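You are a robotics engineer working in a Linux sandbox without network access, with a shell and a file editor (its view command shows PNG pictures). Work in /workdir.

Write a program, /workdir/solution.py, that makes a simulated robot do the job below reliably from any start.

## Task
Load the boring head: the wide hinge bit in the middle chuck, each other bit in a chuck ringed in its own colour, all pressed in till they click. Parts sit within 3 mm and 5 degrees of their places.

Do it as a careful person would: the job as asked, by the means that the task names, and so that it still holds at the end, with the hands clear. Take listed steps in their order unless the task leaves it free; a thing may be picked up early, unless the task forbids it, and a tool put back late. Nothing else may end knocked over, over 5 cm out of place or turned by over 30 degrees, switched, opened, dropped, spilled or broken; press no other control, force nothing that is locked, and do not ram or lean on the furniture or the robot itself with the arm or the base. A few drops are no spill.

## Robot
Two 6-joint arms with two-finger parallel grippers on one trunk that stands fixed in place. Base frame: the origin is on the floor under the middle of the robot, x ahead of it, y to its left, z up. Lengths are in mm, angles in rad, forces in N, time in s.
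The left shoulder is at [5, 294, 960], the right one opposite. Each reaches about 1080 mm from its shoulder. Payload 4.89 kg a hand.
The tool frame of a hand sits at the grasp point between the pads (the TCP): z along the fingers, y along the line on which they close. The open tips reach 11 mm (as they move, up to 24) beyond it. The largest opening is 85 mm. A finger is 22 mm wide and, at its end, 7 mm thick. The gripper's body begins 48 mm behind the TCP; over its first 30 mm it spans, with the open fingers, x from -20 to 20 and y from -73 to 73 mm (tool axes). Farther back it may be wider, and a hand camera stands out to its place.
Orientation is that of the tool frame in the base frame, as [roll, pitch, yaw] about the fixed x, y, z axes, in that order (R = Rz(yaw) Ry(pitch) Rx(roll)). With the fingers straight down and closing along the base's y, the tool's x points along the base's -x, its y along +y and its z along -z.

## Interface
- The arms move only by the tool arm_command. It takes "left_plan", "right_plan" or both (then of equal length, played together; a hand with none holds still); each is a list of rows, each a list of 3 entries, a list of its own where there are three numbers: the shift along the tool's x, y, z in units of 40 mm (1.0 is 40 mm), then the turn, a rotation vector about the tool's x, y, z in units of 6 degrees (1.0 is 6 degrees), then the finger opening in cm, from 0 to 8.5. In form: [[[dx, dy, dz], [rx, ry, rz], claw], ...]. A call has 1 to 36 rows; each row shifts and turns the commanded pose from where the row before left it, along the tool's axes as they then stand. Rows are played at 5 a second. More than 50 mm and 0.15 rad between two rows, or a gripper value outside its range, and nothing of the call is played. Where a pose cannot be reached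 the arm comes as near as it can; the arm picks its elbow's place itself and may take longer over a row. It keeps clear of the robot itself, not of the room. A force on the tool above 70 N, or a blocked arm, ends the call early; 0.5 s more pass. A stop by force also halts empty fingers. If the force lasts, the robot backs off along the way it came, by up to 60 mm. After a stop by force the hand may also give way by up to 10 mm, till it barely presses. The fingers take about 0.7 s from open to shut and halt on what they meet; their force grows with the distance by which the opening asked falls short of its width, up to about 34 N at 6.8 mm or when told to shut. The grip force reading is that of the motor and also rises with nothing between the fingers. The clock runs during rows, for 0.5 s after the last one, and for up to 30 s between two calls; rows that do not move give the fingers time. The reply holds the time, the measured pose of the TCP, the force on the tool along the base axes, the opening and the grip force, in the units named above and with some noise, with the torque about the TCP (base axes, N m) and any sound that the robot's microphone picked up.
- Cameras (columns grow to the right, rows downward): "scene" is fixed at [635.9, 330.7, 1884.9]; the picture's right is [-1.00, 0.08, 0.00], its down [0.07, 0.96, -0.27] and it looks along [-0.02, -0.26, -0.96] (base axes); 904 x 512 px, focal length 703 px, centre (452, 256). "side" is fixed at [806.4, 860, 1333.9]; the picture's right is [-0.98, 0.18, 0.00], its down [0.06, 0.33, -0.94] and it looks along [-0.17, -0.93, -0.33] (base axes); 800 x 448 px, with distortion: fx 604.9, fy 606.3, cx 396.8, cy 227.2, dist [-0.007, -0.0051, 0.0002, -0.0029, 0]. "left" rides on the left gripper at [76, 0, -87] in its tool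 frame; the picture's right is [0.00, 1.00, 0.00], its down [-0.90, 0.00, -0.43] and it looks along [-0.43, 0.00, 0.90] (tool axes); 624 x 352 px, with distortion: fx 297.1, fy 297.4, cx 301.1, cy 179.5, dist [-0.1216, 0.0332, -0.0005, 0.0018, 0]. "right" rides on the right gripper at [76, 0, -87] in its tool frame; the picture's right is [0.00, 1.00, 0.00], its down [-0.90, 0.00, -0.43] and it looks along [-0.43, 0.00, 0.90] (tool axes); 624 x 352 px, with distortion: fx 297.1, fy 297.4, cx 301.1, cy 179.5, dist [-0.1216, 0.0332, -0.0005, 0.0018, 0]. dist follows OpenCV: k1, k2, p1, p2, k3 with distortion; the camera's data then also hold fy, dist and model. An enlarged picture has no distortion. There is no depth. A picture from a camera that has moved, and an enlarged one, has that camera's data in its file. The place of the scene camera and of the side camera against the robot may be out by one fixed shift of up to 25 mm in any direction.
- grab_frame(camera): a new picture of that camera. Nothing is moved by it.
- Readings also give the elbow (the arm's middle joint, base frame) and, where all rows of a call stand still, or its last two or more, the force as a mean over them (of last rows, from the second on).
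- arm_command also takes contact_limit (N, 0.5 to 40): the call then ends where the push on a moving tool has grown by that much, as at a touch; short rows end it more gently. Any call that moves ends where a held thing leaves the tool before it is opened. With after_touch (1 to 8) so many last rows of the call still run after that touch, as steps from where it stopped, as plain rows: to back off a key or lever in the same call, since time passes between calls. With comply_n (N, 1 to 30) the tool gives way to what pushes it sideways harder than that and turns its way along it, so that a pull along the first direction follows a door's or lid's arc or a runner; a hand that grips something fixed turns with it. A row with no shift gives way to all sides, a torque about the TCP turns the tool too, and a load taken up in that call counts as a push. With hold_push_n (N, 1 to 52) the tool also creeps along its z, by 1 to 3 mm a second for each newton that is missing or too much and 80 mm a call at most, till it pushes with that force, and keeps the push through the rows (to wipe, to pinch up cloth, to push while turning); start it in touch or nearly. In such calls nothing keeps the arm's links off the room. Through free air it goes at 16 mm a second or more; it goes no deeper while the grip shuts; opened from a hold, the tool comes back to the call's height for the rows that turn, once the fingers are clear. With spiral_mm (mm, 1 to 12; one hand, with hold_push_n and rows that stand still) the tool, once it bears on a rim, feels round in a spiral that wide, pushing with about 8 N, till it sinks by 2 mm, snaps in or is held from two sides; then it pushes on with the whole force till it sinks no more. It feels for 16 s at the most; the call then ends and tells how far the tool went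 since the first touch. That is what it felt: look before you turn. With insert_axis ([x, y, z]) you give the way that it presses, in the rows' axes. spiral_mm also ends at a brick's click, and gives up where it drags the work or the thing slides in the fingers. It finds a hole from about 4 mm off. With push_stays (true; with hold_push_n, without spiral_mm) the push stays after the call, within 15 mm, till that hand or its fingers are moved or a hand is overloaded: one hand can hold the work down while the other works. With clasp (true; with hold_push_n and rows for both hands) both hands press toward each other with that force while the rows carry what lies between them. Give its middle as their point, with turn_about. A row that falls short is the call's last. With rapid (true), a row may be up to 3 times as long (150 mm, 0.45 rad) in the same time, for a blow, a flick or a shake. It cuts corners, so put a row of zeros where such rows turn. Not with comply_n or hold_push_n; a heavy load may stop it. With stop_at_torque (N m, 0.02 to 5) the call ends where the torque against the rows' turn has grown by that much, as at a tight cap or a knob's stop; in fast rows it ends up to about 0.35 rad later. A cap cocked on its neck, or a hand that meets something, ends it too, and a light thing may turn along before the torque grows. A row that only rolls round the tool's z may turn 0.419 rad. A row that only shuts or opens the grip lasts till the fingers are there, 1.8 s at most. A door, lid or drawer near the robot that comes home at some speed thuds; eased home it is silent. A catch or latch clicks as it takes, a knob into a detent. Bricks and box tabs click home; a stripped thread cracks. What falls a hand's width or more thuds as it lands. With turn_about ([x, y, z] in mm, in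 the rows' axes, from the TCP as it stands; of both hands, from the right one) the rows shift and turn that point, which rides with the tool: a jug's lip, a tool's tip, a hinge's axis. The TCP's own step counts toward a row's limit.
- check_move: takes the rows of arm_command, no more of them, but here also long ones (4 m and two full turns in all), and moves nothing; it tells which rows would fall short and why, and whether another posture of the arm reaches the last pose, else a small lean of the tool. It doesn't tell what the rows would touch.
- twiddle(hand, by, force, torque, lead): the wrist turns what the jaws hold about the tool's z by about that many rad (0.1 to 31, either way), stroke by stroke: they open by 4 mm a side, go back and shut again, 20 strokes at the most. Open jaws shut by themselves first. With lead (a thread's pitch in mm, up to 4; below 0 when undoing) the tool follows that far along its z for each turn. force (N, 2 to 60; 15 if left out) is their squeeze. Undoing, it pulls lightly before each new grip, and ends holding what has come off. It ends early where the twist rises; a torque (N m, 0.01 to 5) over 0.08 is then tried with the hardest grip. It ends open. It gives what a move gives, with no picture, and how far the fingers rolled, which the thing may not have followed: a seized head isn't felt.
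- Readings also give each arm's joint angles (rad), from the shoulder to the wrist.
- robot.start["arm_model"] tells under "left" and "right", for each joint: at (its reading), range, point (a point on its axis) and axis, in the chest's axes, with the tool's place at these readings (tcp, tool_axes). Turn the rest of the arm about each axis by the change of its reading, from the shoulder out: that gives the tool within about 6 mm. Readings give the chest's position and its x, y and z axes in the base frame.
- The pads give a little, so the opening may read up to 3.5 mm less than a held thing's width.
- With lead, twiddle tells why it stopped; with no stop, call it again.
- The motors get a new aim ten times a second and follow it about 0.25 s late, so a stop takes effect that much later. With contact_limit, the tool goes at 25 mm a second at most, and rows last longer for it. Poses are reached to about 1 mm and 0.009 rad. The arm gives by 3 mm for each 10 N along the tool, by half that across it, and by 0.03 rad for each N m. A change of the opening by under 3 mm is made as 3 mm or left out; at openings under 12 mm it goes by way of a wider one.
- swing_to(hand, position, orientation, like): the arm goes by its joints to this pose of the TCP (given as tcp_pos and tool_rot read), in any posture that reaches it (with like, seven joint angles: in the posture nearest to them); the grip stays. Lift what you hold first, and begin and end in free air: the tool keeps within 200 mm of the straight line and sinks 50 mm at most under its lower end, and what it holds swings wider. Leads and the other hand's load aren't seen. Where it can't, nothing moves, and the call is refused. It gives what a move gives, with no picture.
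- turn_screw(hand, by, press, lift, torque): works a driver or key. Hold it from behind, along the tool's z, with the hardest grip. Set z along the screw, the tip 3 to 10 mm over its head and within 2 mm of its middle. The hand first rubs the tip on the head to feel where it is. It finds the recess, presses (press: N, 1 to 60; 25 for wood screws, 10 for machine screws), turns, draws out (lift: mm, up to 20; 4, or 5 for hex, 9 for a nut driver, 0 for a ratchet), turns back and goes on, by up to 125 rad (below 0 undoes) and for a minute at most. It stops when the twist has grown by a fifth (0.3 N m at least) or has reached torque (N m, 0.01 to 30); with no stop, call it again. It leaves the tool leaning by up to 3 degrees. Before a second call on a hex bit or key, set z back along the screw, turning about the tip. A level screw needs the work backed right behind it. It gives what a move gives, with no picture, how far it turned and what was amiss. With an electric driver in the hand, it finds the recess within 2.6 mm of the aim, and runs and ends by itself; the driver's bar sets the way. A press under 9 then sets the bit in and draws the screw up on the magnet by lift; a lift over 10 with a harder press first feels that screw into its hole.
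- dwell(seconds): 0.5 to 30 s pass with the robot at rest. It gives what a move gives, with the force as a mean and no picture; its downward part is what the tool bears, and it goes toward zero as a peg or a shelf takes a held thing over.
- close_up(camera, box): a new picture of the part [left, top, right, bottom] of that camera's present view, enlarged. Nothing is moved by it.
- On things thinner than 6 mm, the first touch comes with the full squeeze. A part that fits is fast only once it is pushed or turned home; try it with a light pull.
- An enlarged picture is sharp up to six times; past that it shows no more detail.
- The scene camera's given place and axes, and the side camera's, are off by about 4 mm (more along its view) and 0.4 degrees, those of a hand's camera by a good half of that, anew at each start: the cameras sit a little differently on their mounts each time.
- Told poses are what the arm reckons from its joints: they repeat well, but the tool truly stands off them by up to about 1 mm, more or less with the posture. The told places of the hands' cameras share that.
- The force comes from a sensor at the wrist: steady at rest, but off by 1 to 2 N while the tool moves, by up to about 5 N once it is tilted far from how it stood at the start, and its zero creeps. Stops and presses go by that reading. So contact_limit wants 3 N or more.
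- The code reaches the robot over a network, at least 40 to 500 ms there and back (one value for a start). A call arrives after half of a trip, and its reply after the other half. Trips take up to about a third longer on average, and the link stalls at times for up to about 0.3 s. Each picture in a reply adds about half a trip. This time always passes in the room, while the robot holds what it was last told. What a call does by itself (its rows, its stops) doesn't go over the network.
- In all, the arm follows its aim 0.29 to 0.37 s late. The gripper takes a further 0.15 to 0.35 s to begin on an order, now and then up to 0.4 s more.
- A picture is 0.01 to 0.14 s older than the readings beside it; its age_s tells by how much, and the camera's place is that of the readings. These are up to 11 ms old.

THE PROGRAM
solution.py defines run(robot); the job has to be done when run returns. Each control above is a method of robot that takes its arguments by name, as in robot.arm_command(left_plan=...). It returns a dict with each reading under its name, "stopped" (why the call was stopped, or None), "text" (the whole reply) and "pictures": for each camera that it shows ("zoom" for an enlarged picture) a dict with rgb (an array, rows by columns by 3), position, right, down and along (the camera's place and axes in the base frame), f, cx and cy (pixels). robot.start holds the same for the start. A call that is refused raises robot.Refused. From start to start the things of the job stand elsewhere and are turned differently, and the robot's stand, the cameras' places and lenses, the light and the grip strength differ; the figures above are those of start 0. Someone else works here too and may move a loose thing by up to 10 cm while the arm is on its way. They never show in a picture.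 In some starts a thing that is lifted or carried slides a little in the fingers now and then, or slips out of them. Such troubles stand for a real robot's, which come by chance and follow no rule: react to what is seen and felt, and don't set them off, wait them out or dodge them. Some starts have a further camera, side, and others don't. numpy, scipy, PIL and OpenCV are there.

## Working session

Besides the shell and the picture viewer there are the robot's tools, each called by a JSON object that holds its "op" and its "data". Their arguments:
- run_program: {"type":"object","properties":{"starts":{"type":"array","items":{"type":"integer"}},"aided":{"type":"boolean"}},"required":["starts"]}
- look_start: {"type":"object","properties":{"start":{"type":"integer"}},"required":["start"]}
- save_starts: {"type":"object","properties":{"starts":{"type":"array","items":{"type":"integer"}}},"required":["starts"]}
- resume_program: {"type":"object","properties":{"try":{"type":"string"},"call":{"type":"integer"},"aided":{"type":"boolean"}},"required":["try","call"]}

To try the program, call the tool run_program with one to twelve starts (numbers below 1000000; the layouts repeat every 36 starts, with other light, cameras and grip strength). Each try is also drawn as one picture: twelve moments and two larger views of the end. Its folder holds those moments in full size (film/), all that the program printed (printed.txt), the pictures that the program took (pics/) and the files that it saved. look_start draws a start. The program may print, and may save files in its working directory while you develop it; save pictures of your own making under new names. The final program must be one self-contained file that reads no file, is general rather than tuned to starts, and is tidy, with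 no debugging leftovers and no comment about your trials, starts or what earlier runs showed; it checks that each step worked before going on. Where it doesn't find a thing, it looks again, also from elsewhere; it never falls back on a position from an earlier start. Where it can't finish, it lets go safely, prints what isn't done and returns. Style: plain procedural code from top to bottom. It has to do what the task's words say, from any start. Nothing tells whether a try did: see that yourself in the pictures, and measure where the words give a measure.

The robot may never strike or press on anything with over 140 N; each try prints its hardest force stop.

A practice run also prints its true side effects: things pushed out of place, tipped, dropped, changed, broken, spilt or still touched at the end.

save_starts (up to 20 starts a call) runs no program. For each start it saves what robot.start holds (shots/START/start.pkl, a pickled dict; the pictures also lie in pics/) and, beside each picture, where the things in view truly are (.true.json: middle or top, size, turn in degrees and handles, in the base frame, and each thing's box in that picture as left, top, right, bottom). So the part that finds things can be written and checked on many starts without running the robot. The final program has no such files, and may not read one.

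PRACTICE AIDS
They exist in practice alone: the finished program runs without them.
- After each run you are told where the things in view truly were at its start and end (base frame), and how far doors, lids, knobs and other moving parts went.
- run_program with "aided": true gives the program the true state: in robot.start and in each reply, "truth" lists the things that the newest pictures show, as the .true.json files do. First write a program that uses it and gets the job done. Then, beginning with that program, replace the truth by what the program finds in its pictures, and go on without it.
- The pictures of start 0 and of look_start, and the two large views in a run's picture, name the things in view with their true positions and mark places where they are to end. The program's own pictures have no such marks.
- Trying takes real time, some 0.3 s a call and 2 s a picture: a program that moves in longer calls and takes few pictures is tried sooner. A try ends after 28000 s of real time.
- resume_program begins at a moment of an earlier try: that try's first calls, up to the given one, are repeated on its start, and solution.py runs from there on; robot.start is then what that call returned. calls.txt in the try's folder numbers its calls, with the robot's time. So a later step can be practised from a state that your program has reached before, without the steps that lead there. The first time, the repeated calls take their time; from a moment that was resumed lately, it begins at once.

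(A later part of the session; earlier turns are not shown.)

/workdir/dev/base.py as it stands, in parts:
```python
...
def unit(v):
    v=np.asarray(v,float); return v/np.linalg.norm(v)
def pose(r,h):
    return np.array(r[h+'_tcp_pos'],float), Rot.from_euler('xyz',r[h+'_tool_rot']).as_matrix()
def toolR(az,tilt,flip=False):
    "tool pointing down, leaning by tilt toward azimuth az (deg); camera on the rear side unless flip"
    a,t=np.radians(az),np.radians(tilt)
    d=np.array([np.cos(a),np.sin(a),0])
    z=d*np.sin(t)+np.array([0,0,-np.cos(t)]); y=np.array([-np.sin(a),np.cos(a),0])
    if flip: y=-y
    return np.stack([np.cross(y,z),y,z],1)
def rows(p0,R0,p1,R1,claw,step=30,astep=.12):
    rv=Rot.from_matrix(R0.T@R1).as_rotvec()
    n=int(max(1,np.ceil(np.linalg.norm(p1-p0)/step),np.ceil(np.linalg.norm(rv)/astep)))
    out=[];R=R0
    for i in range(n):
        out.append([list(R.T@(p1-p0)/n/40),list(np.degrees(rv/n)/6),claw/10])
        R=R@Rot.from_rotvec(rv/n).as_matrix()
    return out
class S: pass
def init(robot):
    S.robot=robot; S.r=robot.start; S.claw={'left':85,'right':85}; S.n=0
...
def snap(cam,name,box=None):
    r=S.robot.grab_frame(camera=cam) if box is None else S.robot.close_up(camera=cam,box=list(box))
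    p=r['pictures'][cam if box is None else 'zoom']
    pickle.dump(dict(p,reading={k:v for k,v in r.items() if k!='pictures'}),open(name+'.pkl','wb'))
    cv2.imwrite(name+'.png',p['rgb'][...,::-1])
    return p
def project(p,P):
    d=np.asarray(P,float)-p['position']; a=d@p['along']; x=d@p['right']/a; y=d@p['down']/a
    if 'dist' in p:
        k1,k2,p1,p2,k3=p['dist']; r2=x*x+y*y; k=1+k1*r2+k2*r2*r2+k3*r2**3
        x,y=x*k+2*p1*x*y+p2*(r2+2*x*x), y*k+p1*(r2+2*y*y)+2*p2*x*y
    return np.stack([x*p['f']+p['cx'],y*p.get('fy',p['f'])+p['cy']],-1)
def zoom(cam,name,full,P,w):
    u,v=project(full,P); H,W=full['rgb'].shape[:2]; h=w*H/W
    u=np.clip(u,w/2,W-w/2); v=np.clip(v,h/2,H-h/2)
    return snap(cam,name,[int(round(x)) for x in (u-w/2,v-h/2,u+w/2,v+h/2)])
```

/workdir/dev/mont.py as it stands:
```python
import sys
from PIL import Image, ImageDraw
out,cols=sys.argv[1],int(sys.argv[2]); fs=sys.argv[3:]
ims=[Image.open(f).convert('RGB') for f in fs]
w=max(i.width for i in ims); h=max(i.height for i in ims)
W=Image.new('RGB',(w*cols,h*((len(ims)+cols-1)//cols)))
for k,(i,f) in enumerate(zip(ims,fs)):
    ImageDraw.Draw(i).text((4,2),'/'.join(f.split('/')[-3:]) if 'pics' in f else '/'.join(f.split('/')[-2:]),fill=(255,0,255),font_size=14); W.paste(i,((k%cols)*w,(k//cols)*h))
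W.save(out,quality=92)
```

View /workdir/dev/m2.jpg

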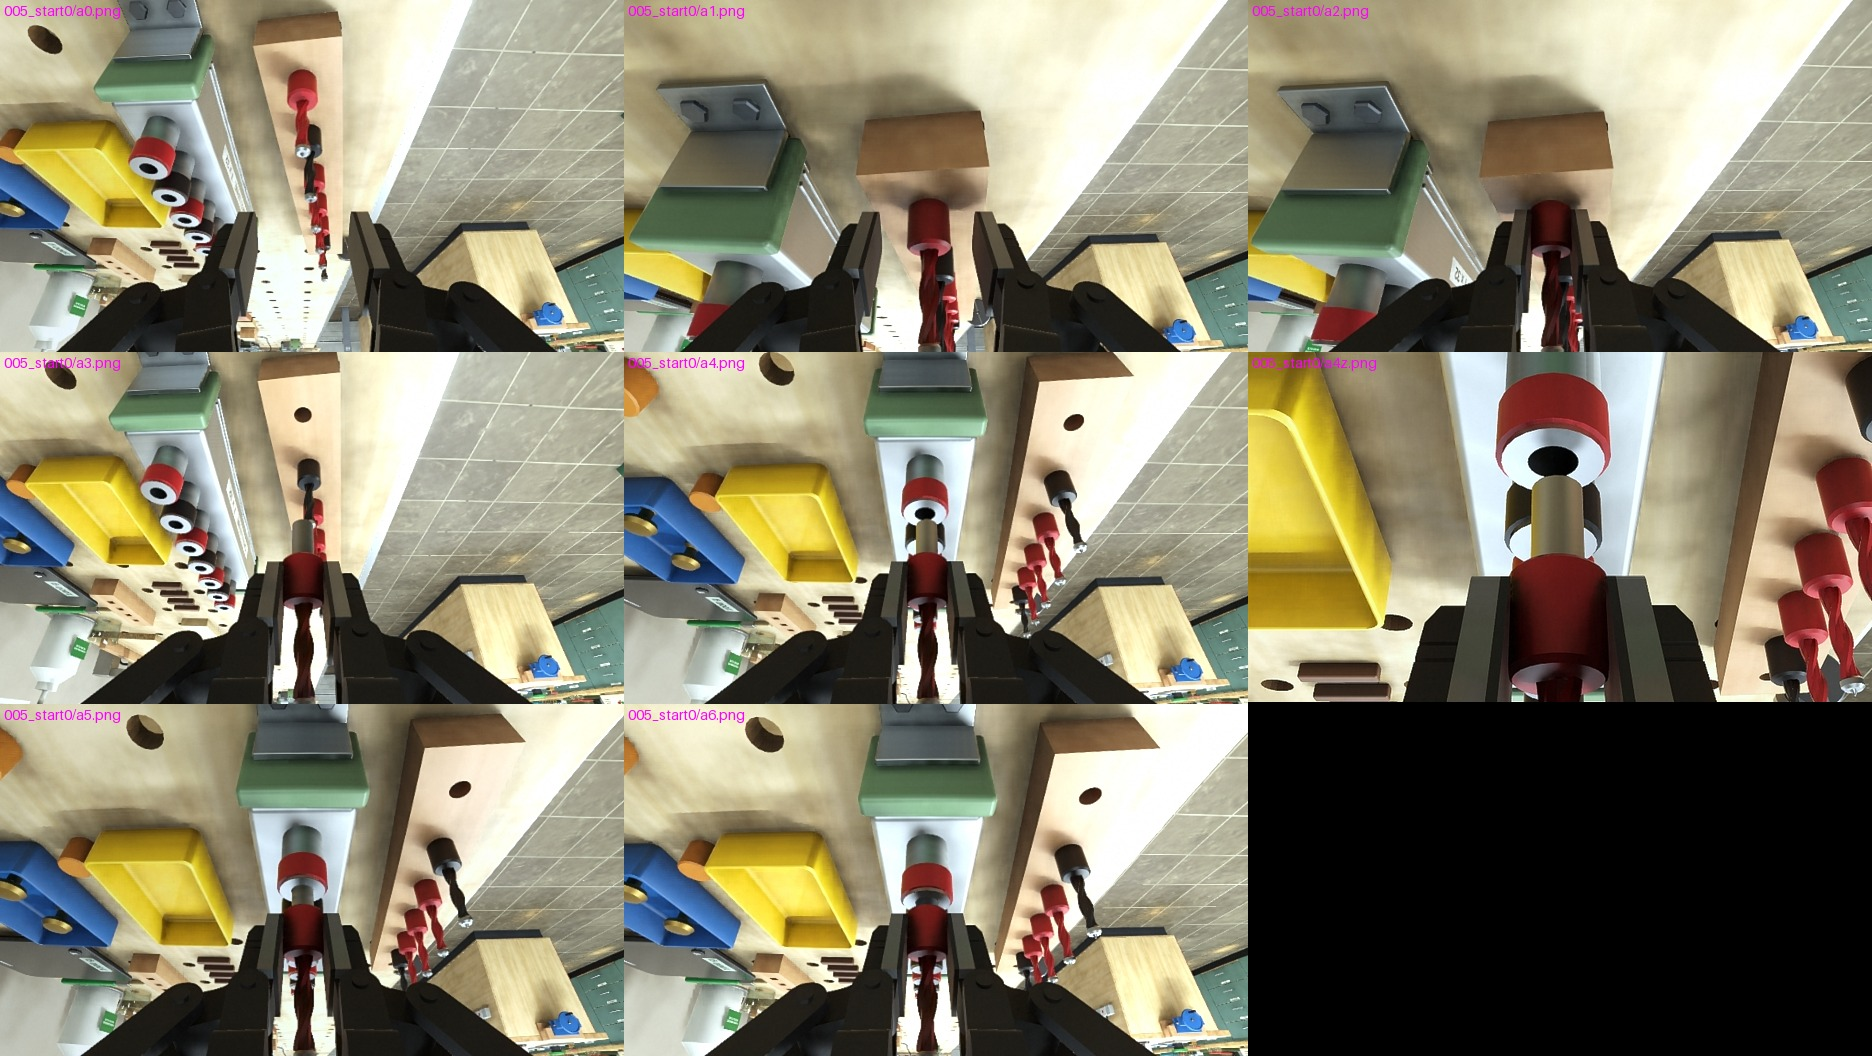

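View /workdir/dev/m3.jpg

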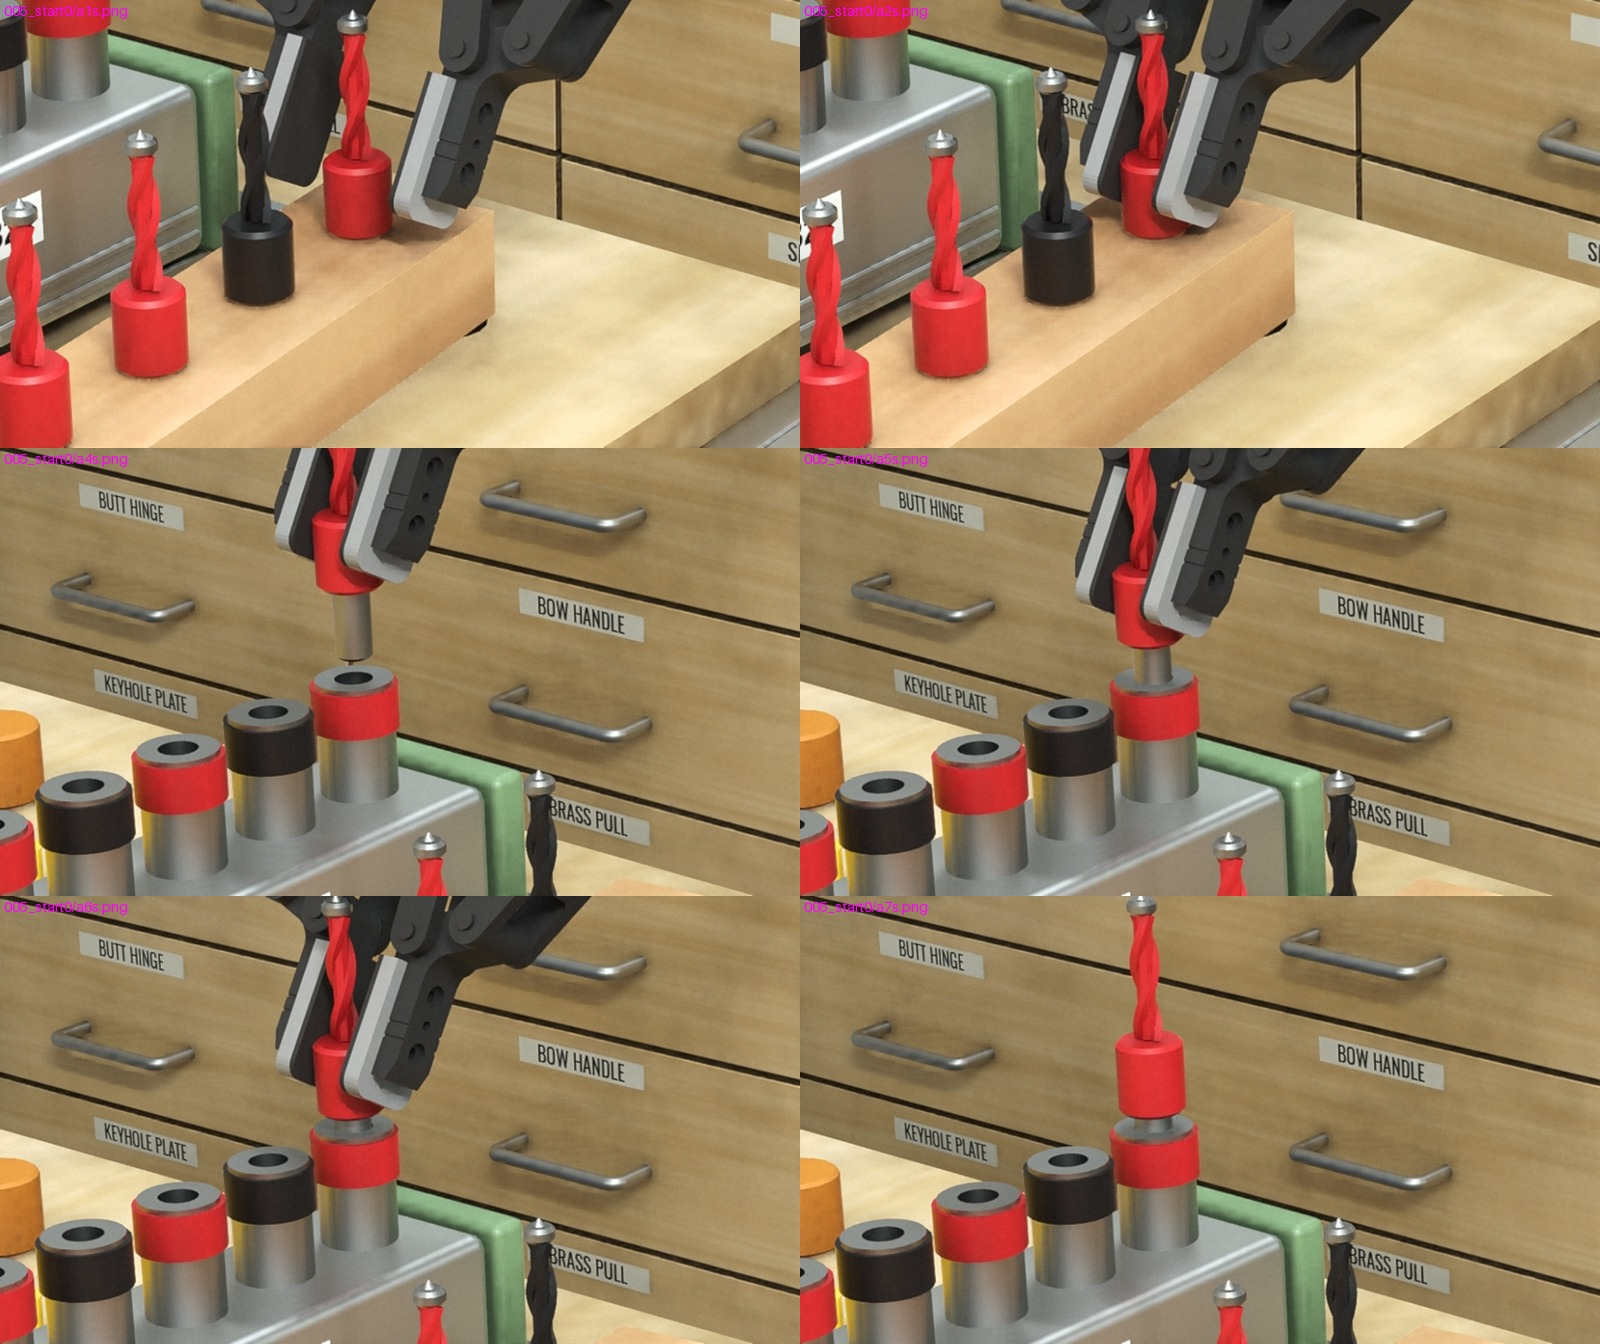

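```bash
cd /workdir; cat runs/005_start0/calls.txt | tr '\n' ';'; cat > dev/t2.py <<'E'
import sys; sys.path.insert(0,'dev')
from base import *
from PIL import Image, ImageDraw
R='runs/005_start0/'
ims=[]
for n in ('ga','gb','gb50','gb30','gb12'):
    p=pickle.load(open(R+n+'.pkl','rb')); t,Rm=pose(p['reading'],'left')
    ax=0 if n=='ga' else 1
    s=2.5
    a=np.arange(-110,130,1/s); z=np.arange(-220,40,1/s)
    Z,A=np.meshgrid(z,a,indexing='ij')
    P=t+A[...,None]*Rm[:,ax]+Z[...,None]*Rm[:,2]
    uv=project(p,P).astype('f4')
    im=cv2.remap(p['rgb'],uv[...,0],uv[...,1],cv2.INTER_CUBIC)
    im=(255*(im/255.)**.55).astype('u1')
    im=Image.fromarray(im); d=ImageDraw.Draw(im,'RGBA')
    for k in range(-100,130,20): d.line([((k+110)*s,0),((k+110)*s,999)],fill=(255,0,0,90)); d.text(((k+110)*s,20),str(k),fill=(255,0,0))
    for k in range(-220,40,20): d.line([(0,(k+220)*s),(999,(k+220)*s)],fill=(255,0,0,90)); d.text((0,(k+220)*s),str(k),fill=(255,0,0))
    im.save('dev/o_%s.png'%n)
E
python3 dev/t2.py; python3 dev/mont.py dev/m.jpg 3 dev/o_{ga,gb,gb50,gb30,gb12}.png
```

```text
1 3.5 s arm_command;2 3.7 s close_up;3 7.4 s arm_command;4 7.6 s close_up;5 9.5 s arm_command;6 9.7 s close_up;7 11.6 s arm_command;8 11.8 s close_up;9 13.6 s arm_command;10 13.8 s close_up;11 17.5 s arm_command;12 20.9 s arm_command;13 21.1 s grab_frame;14 23.8 s arm_command;15 23.9 s grab_frame;16 24.2 s close_up;17 26.5 s arm_command;18 26.7 s grab_frame;19 27.0 s close_up;20 28.7 s arm_command;21 30.1 s arm_command;22 30.3 s grab_frame;23 31.7 s arm_command;24 33.3 s arm_command;25 33.5 s grab_frame;26 33.8 s close_up;27 34.1 s close_up;28 36.4 s arm_command;29 36.6 s grab_frame;30 36.9 s close_up;31 38.4 s arm_command;32 39.7 s arm_command;33 41.1 s arm_command;34 42.5 s arm_command;35 43.9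 s arm_command;36 45.2 s arm_command;37 46.6 s arm_command;38 48.0 s arm_command;39 49.4 s arm_command;40 50.8 s arm_command;41 52.1 s arm_command;42 53.5 s arm_command;43 53.7 s grab_frame;44 54.0 s close_up;45 56.5 s arm_command;46 58.0 s arm_command;47 58.2 s close_up;48 58.5 s grab_frame;Traceback (most recent call last):
  File "/workdir/dev/t2.py", line 7, in <module>
    p=pickle.load(open(R+n+'.pkl','rb')); t,Rm=pose(p['reading'],'left')
                                               ~~~~^^^^^^^^^^^^^^^^^^^^^
  File "/workdir/dev/base.py", line 6, in pose
    return np.array(r[h+'_tcp_pos'],float), Rot.from_euler('xyz',r[h+'_tool_rot']).as_matrix()
                    ~^^^^^^^^^^^^^^
KeyError: 'left_tcp_pos'
Traceback (most recent call last):
  File "/workdir/dev/mont.py", line 4, in <module>
    ims=[Image.open(f).convert('RGB') for f in fs]
         ~~~~~~~~~~^^^
FileNotFoundError: [Errno 2] No such file or directory: 'dev/o_ga.png'
```

View /workdir/dev/m.jpg

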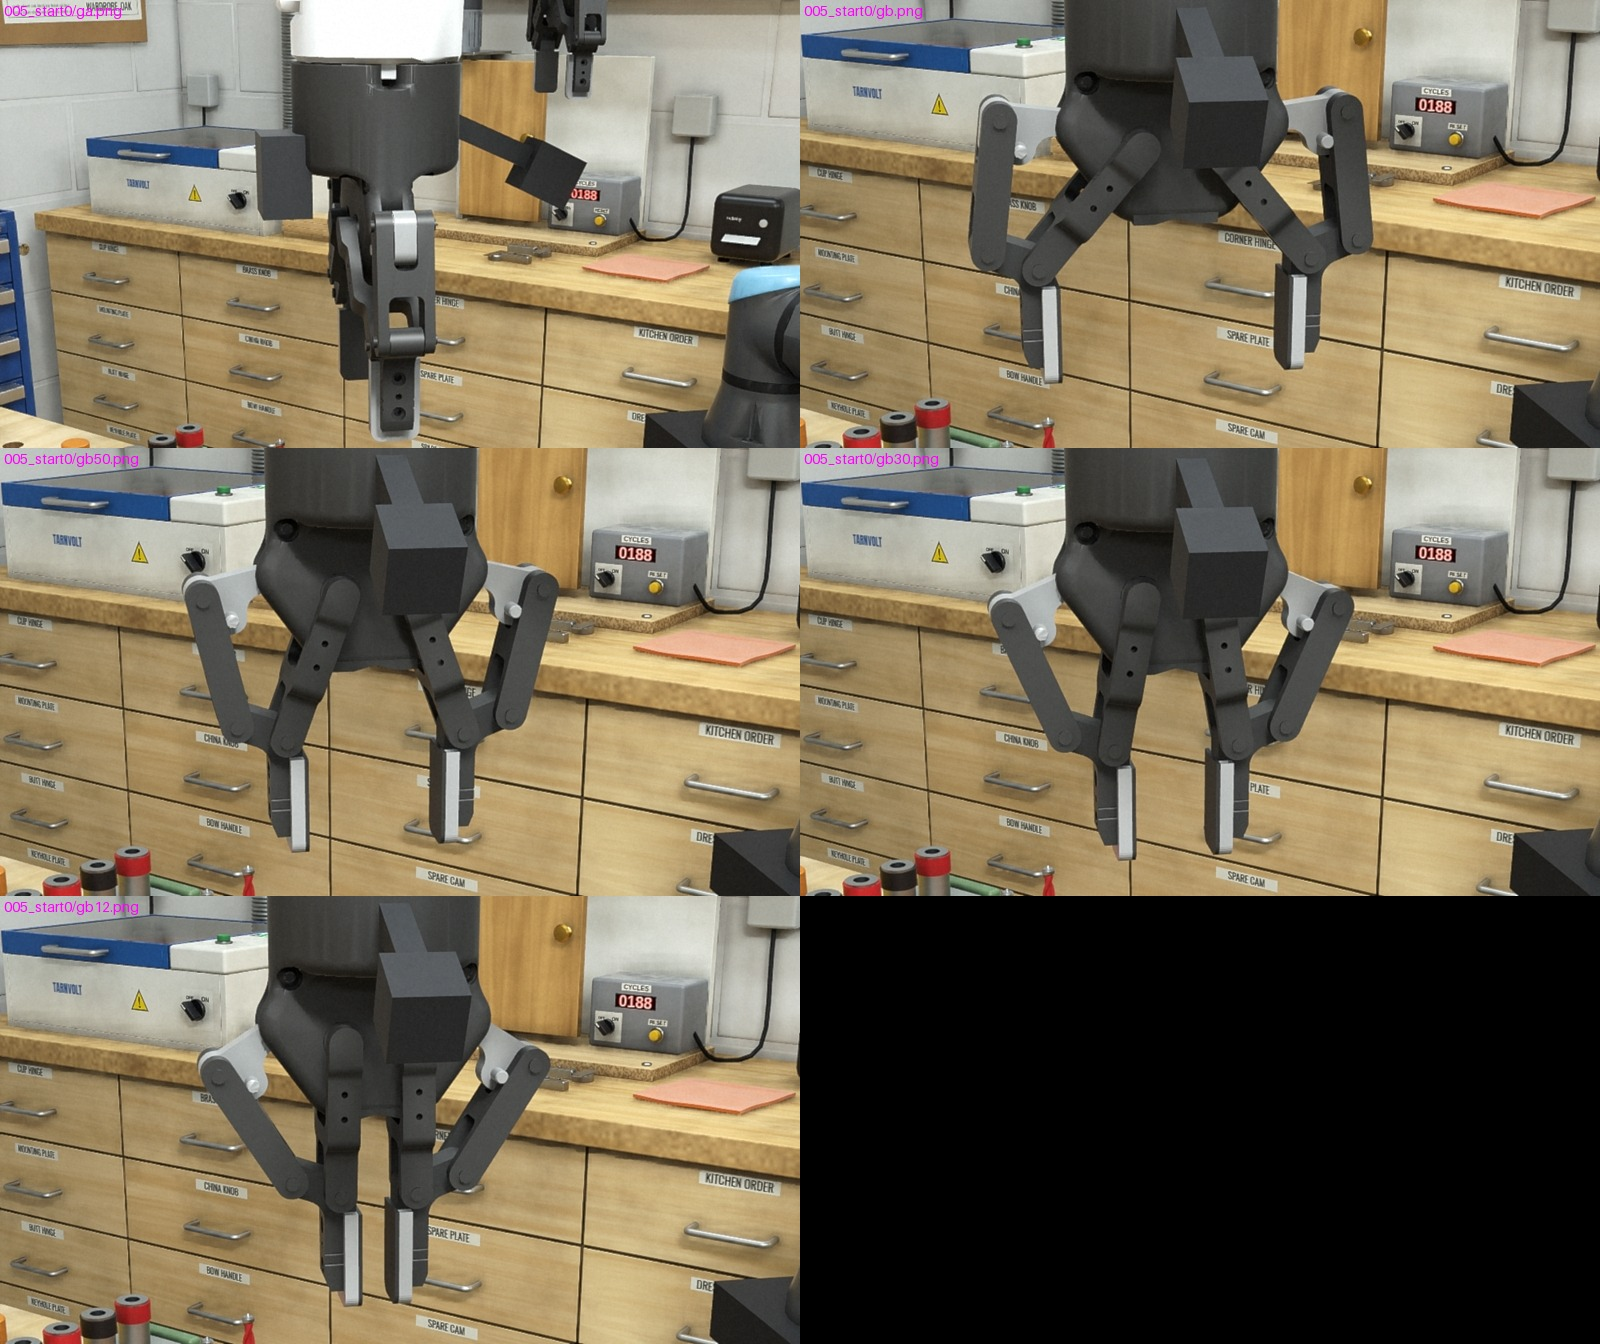

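```bash
cd /workdir; sed -i "s/t,Rm=pose(p\['reading'\],'left')/t=np.array([700,330,1150.]); Rm=toolR(0 if n=='ga' else -90,0); print(p['reading'])/" dev/t2.py; python3 dev/t2.py | cut -c1-300; python3 dev/mont.py dev/m.jpg 3 dev/o_{ga,gb,gb50,gb30,gb12}.png
cat > dev/e3.py <<'E'
def brief(h):
    r=S.r
    print('   ',' | '.join(l for l in r['text'].split('\n') if not l.startswith(('chest','left' if h=='right' else 'right',h+'_elbow',h+' joints',h+'_joint'))).replace(h+'_',''))
def run(robot):
    init(robot); h='right'
    side=pickle.load(open('/workdir/shots/0/start.pkl','rb'))['pictures']['side']
    R=toolR(45,30);C=np.array([854.8,-5.3,988])-96*unit([1,1,0])
    for k in range(16):
        S.r=robot.arm_command(right_plan=[[list(R.T@np.array([0,0,-1.5])/40),[0,0,0],0]]+[[[0,0,0],[0,0,0],0]]*2); brief(h)
        print([t['foot_top_z']+[t['tilt']] for t in S.r.get('truth',[]) if t['centre'][2]>990], list(S.r))
        if S.r[h+'_force'][2]>40: break
    f=snap(h,'a6'); zoom('side','a6s',side,C+[0,0,15],133)
    print([t for t in robot.grab_frame(camera='side').get('truth') if t['centre'][2]>990])
E
cat dev/base.py dev/e3.py > solution.py
```

```text
{'stopped': None, 'text': '1.90 times; it has an f, cx and cy of its own', '1.90 times; it has an f, cx and cy of its own': '', 'truth': [{'name': 'red dowel bit', 'centre': [831.0, 120.0, 949.0], 'size': [18.0, 18.0, 79.0], 'yaw': -39.0, 'tilt': 0, 'foot_top_z': [910.0, 989.0]}, {'name': 'black dow
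{'stopped': None, 'text': '2.42 times; it has an f, cx and cy of its own', '2.42 times; it has an f, cx and cy of its own': '', 'truth': [{'name': 'red dowel bit', 'centre': [831.0, 120.0, 949.0], 'size': [18.0, 18.0, 79.0], 'yaw': -39.0, 'tilt': 0, 'foot_top_z': [910.0, 989.0]}, {'name': 'black dow
{'stopped': None, 'text': '2.42 times; it has an f, cx and cy of its own', '2.42 times; it has an f, cx and cy of its own': '', 'truth': [{'name': 'red dowel bit', 'centre': [831.0, 120.0, 949.0], 'size': [18.0, 18.0, 79.0], 'yaw': -39.0, 'tilt': 0, 'foot_top_z': [910.0, 989.0]}, {'name': 'black dow
{'stopped': None, 'text': '2.42 times; it has an f, cx and cy of its own', '2.42 times; it has an f, cx and cy of its own': '', 'truth': [{'name': 'red dowel bit', 'centre': [831.0, 120.0, 949.0], 'size': [18.0, 18.0, 79.0], 'yaw': -39.0, 'tilt': 0, 'foot_top_z': [910.0, 989.0]}, {'name': 'black dow
{'stopped': None, 'text': '2.42 times; it has an f, cx and cy of its own', '2.42 times; it has an f, cx and cy of its own': '', 'truth': [{'name': 'red dowel bit', 'centre': [831.0, 120.0, 949.0], 'size': [18.0, 18.0, 79.0], 'yaw': -39.0, 'tilt': 0, 'foot_top_z': [910.0, 989.0]}, {'name': 'black dow
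```

View /workdir/dev/m.jpg

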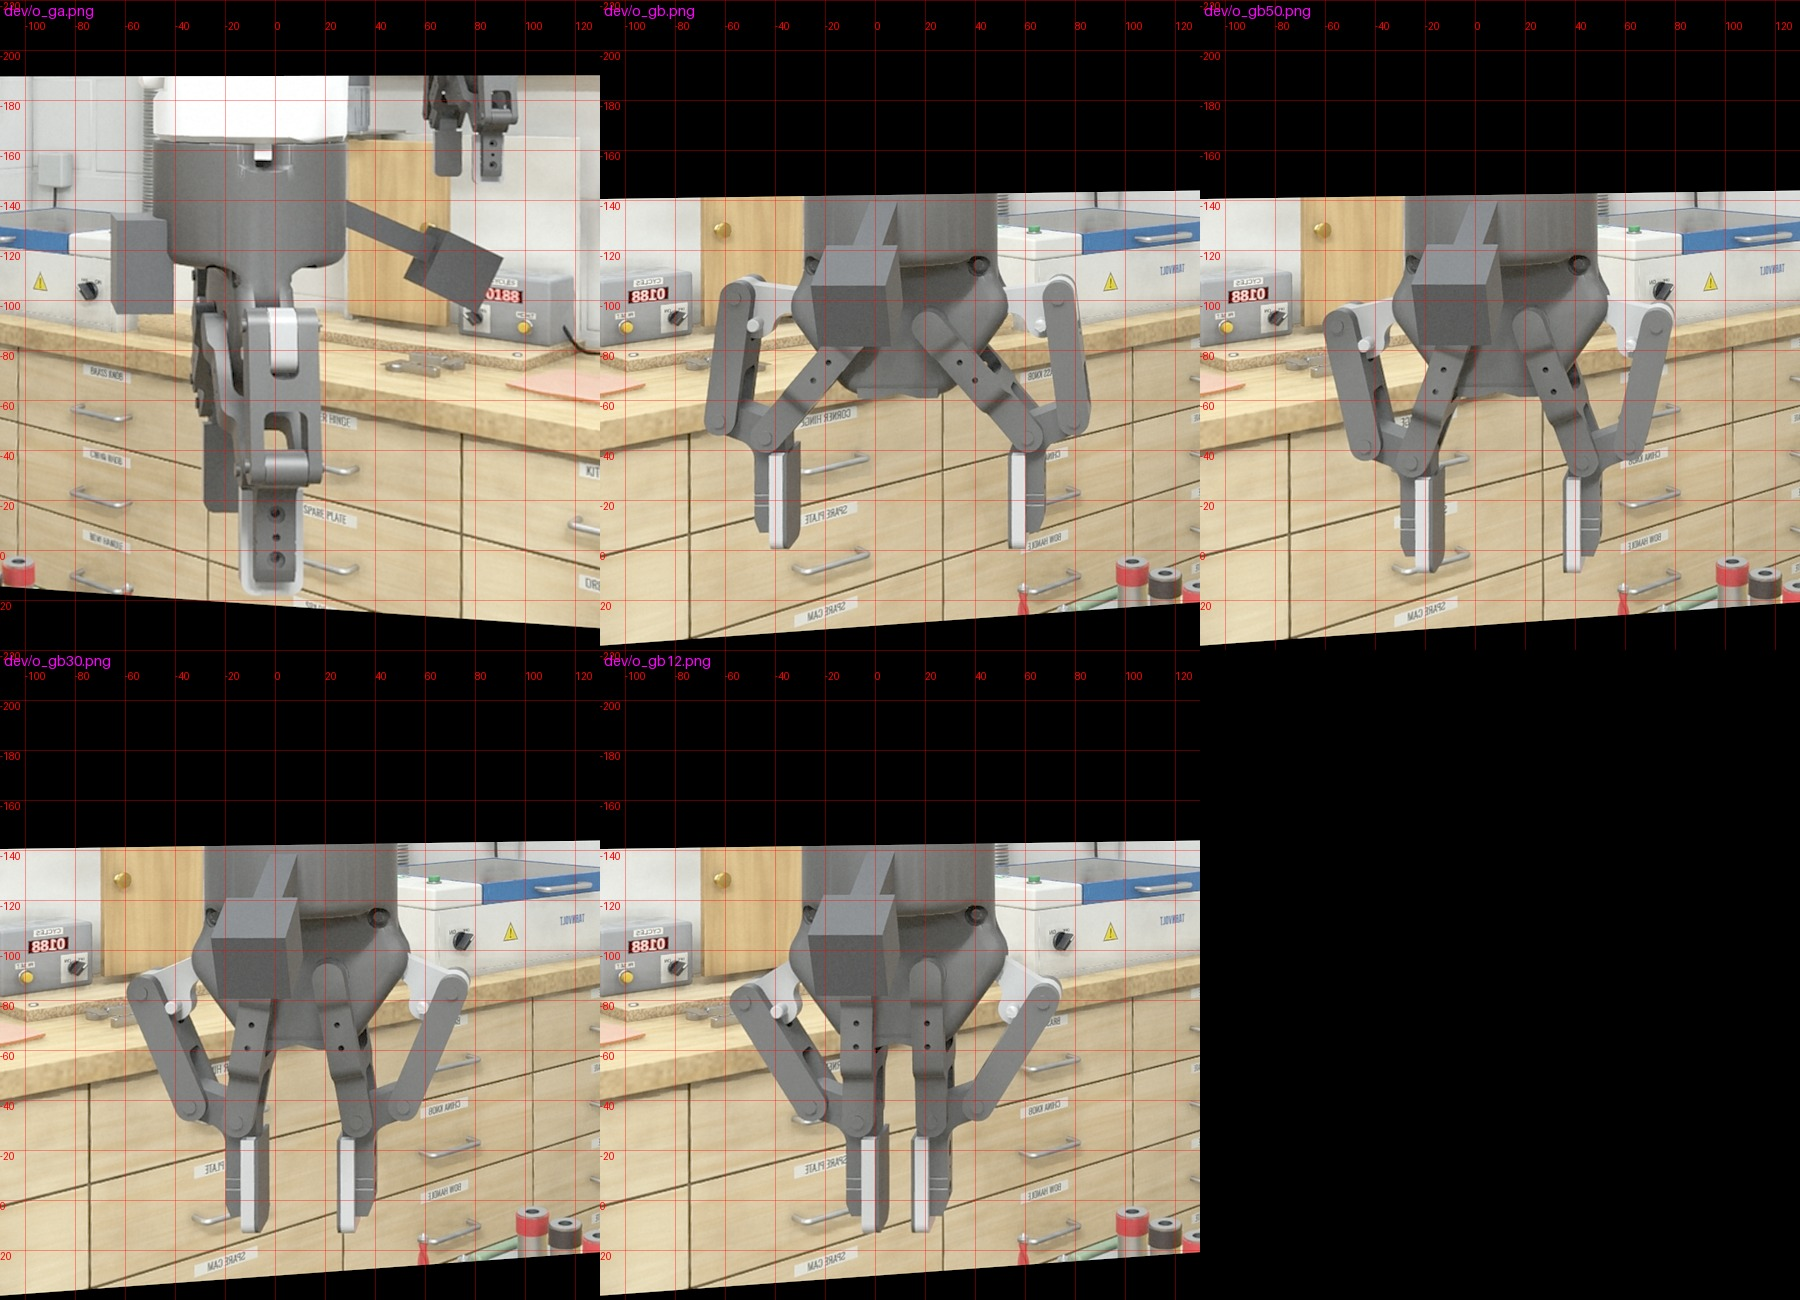

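{"op": "resume_program", "data": {"try": "runs/005_start0", "call": 42, "aided": true}}

```text
start 0: the program ran to its end; ended at 75 s after 18 calls; force stops 0; side effects: head bit is still touched; picture: runs/006_start0/film.png
truly, at the start (base frame, mm): red dowel bit middle [831.0, 120.0, 949.0], turned -39.0 degrees; black dowel bit middle [745.0, 12.0, 949.0], turned -39.0 degrees; red dowel bit middle [802.0, 84.0, 949.0], turned -39.0 degrees; hinge bit middle [911.0, 268.0, 912.0], turned 102.0 degrees; red dowel bit middle [716.0, -24.0, 949.0], turned -39.0 degrees; black dowel bit middle [859.0, 156.0, 949.0], turned -39.0 degrees; red dowel bit middle [773.0, 48.0, 949.0], turned -39.0 degrees
truly, at the end (base frame, mm): red dowel bit middle [831.0, 120.0, 949.0], turned -39.0 degrees; black dowel bit middle [745.0, 12.0, 949.0], turned -39.0 degrees; red dowel bit middle [802.0, 84.0, 949.0], turned -39.0 degrees; hinge bit middle [911.0, 268.0, 912.0], turned 102.0 degrees; red dowel bit middle [788.0, -75.0, 1007.0], turned -34.0 degrees; black dowel bit middle [859.0, 156.0, 949.0], turned -39.0 degrees; red dowel bit middle [773.0, 48.0, 949.0], turned -39.0 degrees; bit block middle [802.0, 84.0, 915.0], turned -129.0 degrees; yellow parts tray middle [955.0, -78.0, 917.0], turned 45.0 degrees; bench dog middle [896.0, -230.0, 898.0], turned -45.0 degrees; bench dog middle [964.0, -162.0, 898.0], turned -45.0 degrees; brass knob middle [1046.0, -205.0, 918.0], turned 161.0 degrees; blue parts tray middle [1071.0, -180.0, 917.0], turned 45.0 degrees; brass knob middle [1096.0, -155.0, 918.0], turned -35.0 degrees; walnut peg middle [1107.0, 53.0, 905.0], turned 43.0 degrees; walnut peg middle [1131.0, 78.0, 905.0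], turned 43.0 degrees
t', 'right_force', 'right_mean force', 'right_torque', 'right_gripper_width', 'right_finger_force', 'right_joint angles', 'right_elbow', "right joints allow a turn about the tool's z of", 'chest position', 'chest axes', 'truth', 'pictures']
    time_s: 71.4 | tcp_pos: [782.1, -79.8, 1011.5] | tool_rot: [-3.13, 0.548, -2.354] | force: [-2.7, -7.0, 35.3] | mean force: [-2.74, -6.97, 35.48] | torque: [0.23, 0.04, 0.03] | gripper_width: 17.7 | finger_force: 34.2
[[967.0, 1046.0, 0]] ['stopped', 'text', 'time_s', 'left_tcp_pos', 'left_tool_rot', 'left_force', 'left_mean force', 'left_torque', 'left_gripper_width', 'left_finger_force', 'left_joint angles', 'left_elbow', 'right_tcp_pos', 'right_tool_rot', 'right_force', 'right_mean force', 'right_torque', 'right_gripper_width', 'right_finger_force', 'right_joint angles', 'right_elbow', "right joints allow a turn about the tool's z of", 'chest position', 'chest axes', 'truth', 'pictures']
    time_s: 72.7 | tcp_pos: [782.1, -79.8, 1011.6] | tool_rot: [-3.129, 0.55, -2.353] | force: [-3.1, -6.8, 39.2] | mean force: [-2.74, -6.89, 38.96] | torque: [0.19, 0.02, -0.01] | gripper_width: 17.7 | finger_force: 34.1
[[967.0, 1046.0, 0]] ['stopped', 'text', 'time_s', 'left_tcp_pos', 'left_tool_rot', 'left_force', 'left_mean force', 'left_torque', 'left_gripper_width', 'left_finger_force', 'left_joint angles', 'left_elbow', 'right_tcp_pos', 'right_tool_rot', 'right_force', 'right_mean force', 'right_torque', 'right_gripper_width', 'right_finger_force', 'right_joint angles', 'right_elbow', "right joints allow a turn about the tool's z of", 'chest position', 'chest axes', 'truth', 'pictures']
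    time_s: 74.1 | tcp_pos: [782.1, -79.8, 1011.5] | tool_rot: [-3.128, 0.55, -2.353] | force: [-2.2, -6.6, 40.9] | mean force: [-2.62, -6.85, 40.74] | torque: [0.19, 0.12, 0.04] | gripper_width: 17.7 | finger_force: 34.2
[[967.0, 1046.0, 0]] ['stopped', 'text', 'time_s', 'left_tcp_pos', 'left_tool_rot', 'left_force', 'left_mean force', 'left_torque', 'left_gripper_width', 'left_finger_force', 'left_joint angles', 'left_elbow', 'right_tcp_pos', 'right_tool_rot', 'right_force', 'right_mean force', 'right_torque', 'right_gripper_width', 'right_finger_force', 'right_joint angles', 'right_elbow', "right joints allow a turn about the tool's z of", 'chest position', 'chest axes', 'truth', 'pictures']
[{'name': 'red dowel bit', 'centre': [788.0, -75.0, 1007.0], 'size': [18.0, 18.0, 79.0], 'yaw': -34.0, 'tilt': 0, 'foot_top_z': [967.0, 1046.0]}]
```

```bash
cd /workdir; R=runs/006_start0; sed "s/\['stopped.*//" $R/printed.txt | cut -c1-330
```

```text
    time_s: 54.9 | tcp_pos: [782.2, -79.6, 1018.5] | tool_rot: [-3.133, 0.536, -2.355] | force: [-2.1, -4.4, 17.3] | mean force: [-2.18, -4.55, 17.1] | torque: [0.08, -0.01, 0.05] | gripper_width: 17.7 | finger_force: 34.1
[[971.0, 1050.0, 1]] 
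    time_s: 56.3 | tcp_pos: [782.4, -79.9, 1013.9] | tool_rot: [-3.135, 0.534, -2.356] | force: [-1.3, -4.6, 13.1] | mean force: [-1.13, -4.49, 12.96] | torque: [0.11, 0.02, 0.07] | gripper_width: 17.7 | finger_force: 33.5 | heard: snap
[[967.0, 1046.0, 1]] 
    time_s: 57.6 | tcp_pos: [782.4, -80.0, 1013.9] | tool_rot: [-3.135, 0.536, -2.356] | force: [-1.5, -4.5, 14.7] | mean force: [-1.46, -4.55, 14.7] | torque: [0.13, 0.02, 0.05] | gripper_width: 17.7 | finger_force: 33.3
[[967.0, 1046.0, 1]] 
    time_s: 59.0 | tcp_pos: [782.3, -80.0, 1013.8] | tool_rot: [-3.134, 0.537, -2.355] | force: [-1.8, -4.6, 18.3] | mean force: [-1.54, -4.56, 17.97] | torque: [0.15, 0.0, 0.05] | gripper_width: 17.7 | finger_force: 33.8
[[967.0, 1046.0, 1]] 
    time_s: 60.4 | tcp_pos: [782.2, -80.0, 1013.8] | tool_rot: [-3.133, 0.539, -2.355] | force: [-1.6, -4.6, 19.9] | mean force: [-1.56, -4.56, 20.0] | torque: [0.17, 0.0, 0.06] | gripper_width: 17.7 | finger_force: 33.7
[[967.0, 1046.0, 1]] 
    time_s: 61.8 | tcp_pos: [782.2, -80.1, 1013.7] | tool_rot: [-3.133, 0.541, -2.354] | force: [-1.7, -4.5, 21.5] | mean force: [-1.65, -4.53, 21.66] | torque: [0.17, 0.01, 0.04] | gripper_width: 17.7 | finger_force: 33.3
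[[967.0, 1046.0, 1]] 
    time_s: 63.1 | tcp_pos: [782.1, -80.2, 1013.5] | tool_rot: [-3.133, 0.544, -2.356] | force: [-1.9, -4.7, 24.5] | mean force: [-1.88, -4.56, 24.85] | torque: [0.26, 0.01, 0.03] | gripper_width: 17.7 | finger_force: 33.9
[[967.0, 1046.0, 1]] 
    time_s: 64.5 | tcp_pos: [782.2, -79.8, 1012.0] | tool_rot: [-3.133, 0.543, -2.356] | force: [-2.0, -6.4, 23.9] | mean force: [-1.77, -6.47, 24.2] | torque: [0.22, -0.02, 0.01] | gripper_width: 17.7 | finger_force: 33.8
[[967.0, 1046.0, 1]] 
    time_s: 65.9 | tcp_pos: [782.2, -79.8, 1011.6] | tool_rot: [-3.133, 0.544, -2.356] | force: [-2.2, -4.6, 26.5] | mean force: [-1.98, -4.72, 26.14] | torque: [0.23, -0.01, 0.01] | gripper_width: 17.7 | finger_force: 33.9
[[967.0, 1046.0, 1]] 
    time_s: 67.2 | tcp_pos: [782.2, -79.8, 1011.6] | tool_rot: [-3.133, 0.546, -2.355] | force: [-2.1, -4.8, 28.2] | mean force: [-2.15, -4.7, 28.54] | torque: [0.29, 0.01, 0.04] | gripper_width: 17.7 | finger_force: 34.0
[[967.0, 1046.0, 1]] 
    time_s: 68.6 | tcp_pos: [782.1, -79.9, 1011.5] | tool_rot: [-3.133, 0.548, -2.355] | force: [-2.2, -4.5, 32.2] | mean force: [-2.11, -4.62, 31.73] | torque: [0.25, 0.03, 0.02] | gripper_width: 17.7 | finger_force: 34.0
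[[967.0, 1046.0, 0]] 
    time_s: 70.0 | tcp_pos: [782.1, -79.8, 1011.5] | tool_rot: [-3.131, 0.546, -2.355] | force: [-2.6, -7.1, 33.7] | mean force: [-2.73, -6.93, 33.79] | torque: [0.25, 0.05, 0.05] | gripper_width: 17.7 | finger_force: 33.3
[[967.0, 1046.0, 0]] 
    time_s: 71.4 | tcp_pos: [782.1, -79.8, 1011.5] | tool_rot: [-3.13, 0.548, -2.354] | force: [-2.7, -7.0, 35.3] | mean force: [-2.74, -6.97, 35.48] | torque: [0.23, 0.04, 0.03] | gripper_width: 17.7 | finger_force: 34.2
[[967.0, 1046.0, 0]] 
    time_s: 72.7 | tcp_pos: [782.1, -79.8, 1011.6] | tool_rot: [-3.129, 0.55, -2.353] | force: [-3.1, -6.8, 39.2] | mean force: [-2.74, -6.89, 38.96] | torque: [0.19, 0.02, -0.01] | gripper_width: 17.7 | finger_force: 34.1
[[967.0, 1046.0, 0]] 
    time_s: 74.1 | tcp_pos: [782.1, -79.8, 1011.5] | tool_rot: [-3.128, 0.55, -2.353] | force: [-2.2, -6.6, 40.9] | mean force: [-2.62, -6.85, 40.74] | torque: [0.19, 0.12, 0.04] | gripper_width: 17.7 | finger_force: 34.2
[[967.0, 1046.0, 0]] 
[{'name': 'red dowel bit', 'centre': [788.0, -75.0, 1007.0], 'size': [18.0, 18.0, 79.0], 'yaw': -34.0, 'tilt': 0, 'foot_top_z': [967.0, 1046.0]}]
```

View /workdir/runs/006_start0/film.png

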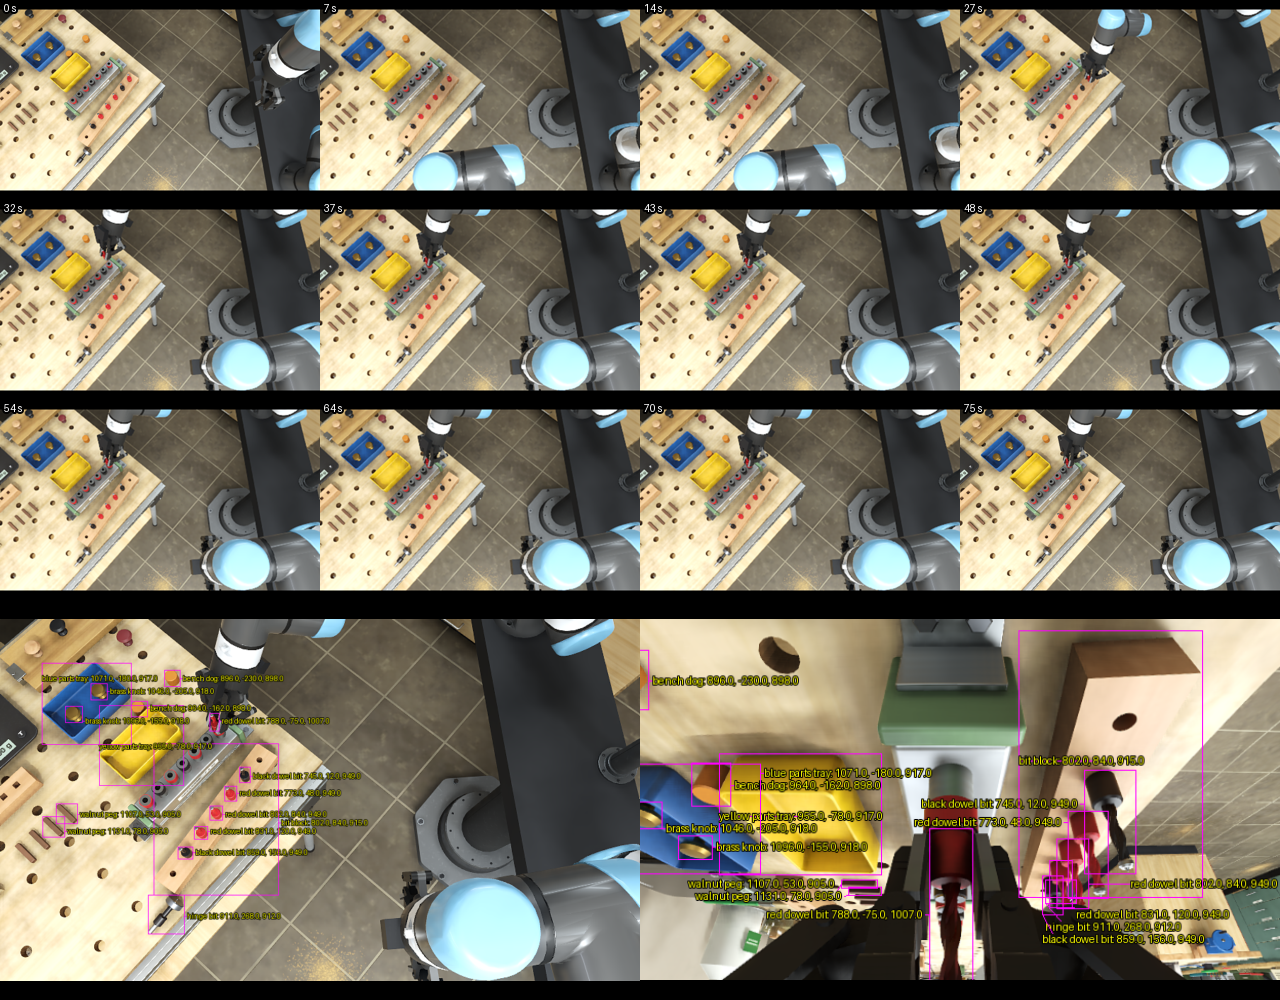

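```bash
cd /workdir; cat > dev/e4.py <<'E'
def brief(h):
    r=S.r
    print('   ',' | '.join(l for l in r['text'].split('\n') if not l.startswith(('chest','left' if h=='right' else 'right',h+'_elbow',h+' joints',h+'_joint'))).replace(h+'_',''))
def tr(i=None):
    print('      truth',[(t['name'][:5],t['centre'],t['tilt']) for t in S.robot.grab_frame(camera='side').get('truth') if t['centre'][2]>965])
def go(h,p,R,claw,step=30,still=0,**kw):
    p0,R0=S.cmd
    rs=rows(p0,R0,np.array(p,float),R,claw,step)+[[[0,0,0],[0,0,0],claw/10]]*still
    S.r=S.robot.arm_command(**{h+'_plan':rs},**kw); S.cmd=(np.array(p,float),R)
    if S.r['stopped']: S.cmd=pose(S.r,h)
    print('go',np.round(p,1)); brief(h)
def run(robot):
    init(robot); h='right'; S.cmd=pose(S.r,h)
    side=robot.start['pictures']['side']
    u=unit([1,1,0]); v=unit([-1,1,0])
    M=np.array([855.9,-7.1,987])
    R=toolR(45,38)
    cases=[([716,-24],6,34,(2.5,0)),([745,12],5,34,(0,3)),([773,48],4,56,(2.5,0)),([802,84],2,56,(-2,2))]
    for n,(b,c,s,off) in enumerate(cases):
        B=np.array([*b,910.+s]); G=B-R[:,2]*(17 if s<40 else 15)
        go(h,G+[0,0,80],R,35); go(h,G,R,35,step=15,still=1); go(h,G,R,0,still=4)
        go(h,G+[0,0,30],R,0,step=10); go(h,G+[0,0,95],R,0)
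        C=M+u*32*(c-3); T=G-B+C+[0,0,s]+u*off[0]+v*off[1]
        go(h,T+[0,0,18],R,0); go(h,T+[0,0,3],R,0,still=1); tr()
        f=snap(h,'b%d'%n); zoom(h,'b%dz'%n,f,C+[0,0,30],250)
        S.r=robot.arm_command(right_plan=[[[0,0,0],[0,0,0],0]]*5,hold_push_n=24,spiral_mm=5,insert_axis=list(R.T@[0,0,-1.])); brief(h); tr()
        zoom('side','b%ds'%n,side,C+[0,0,25],133)
        S.r=robot.arm_command(right_plan=[[[0,0,0],[0,0,0],0]]*2); brief(h)
        S.r=robot.arm_command(right_plan=[[[0,0,0],[0,0,0],3.5]]*4); brief(h); tr()
        S.cmd=pose(S.r,h)
        go(h,S.cmd[0]+[0,0,60],R,35)
E
cat dev/base.py dev/e4.py > solution.py
```

```text
(no output)
```

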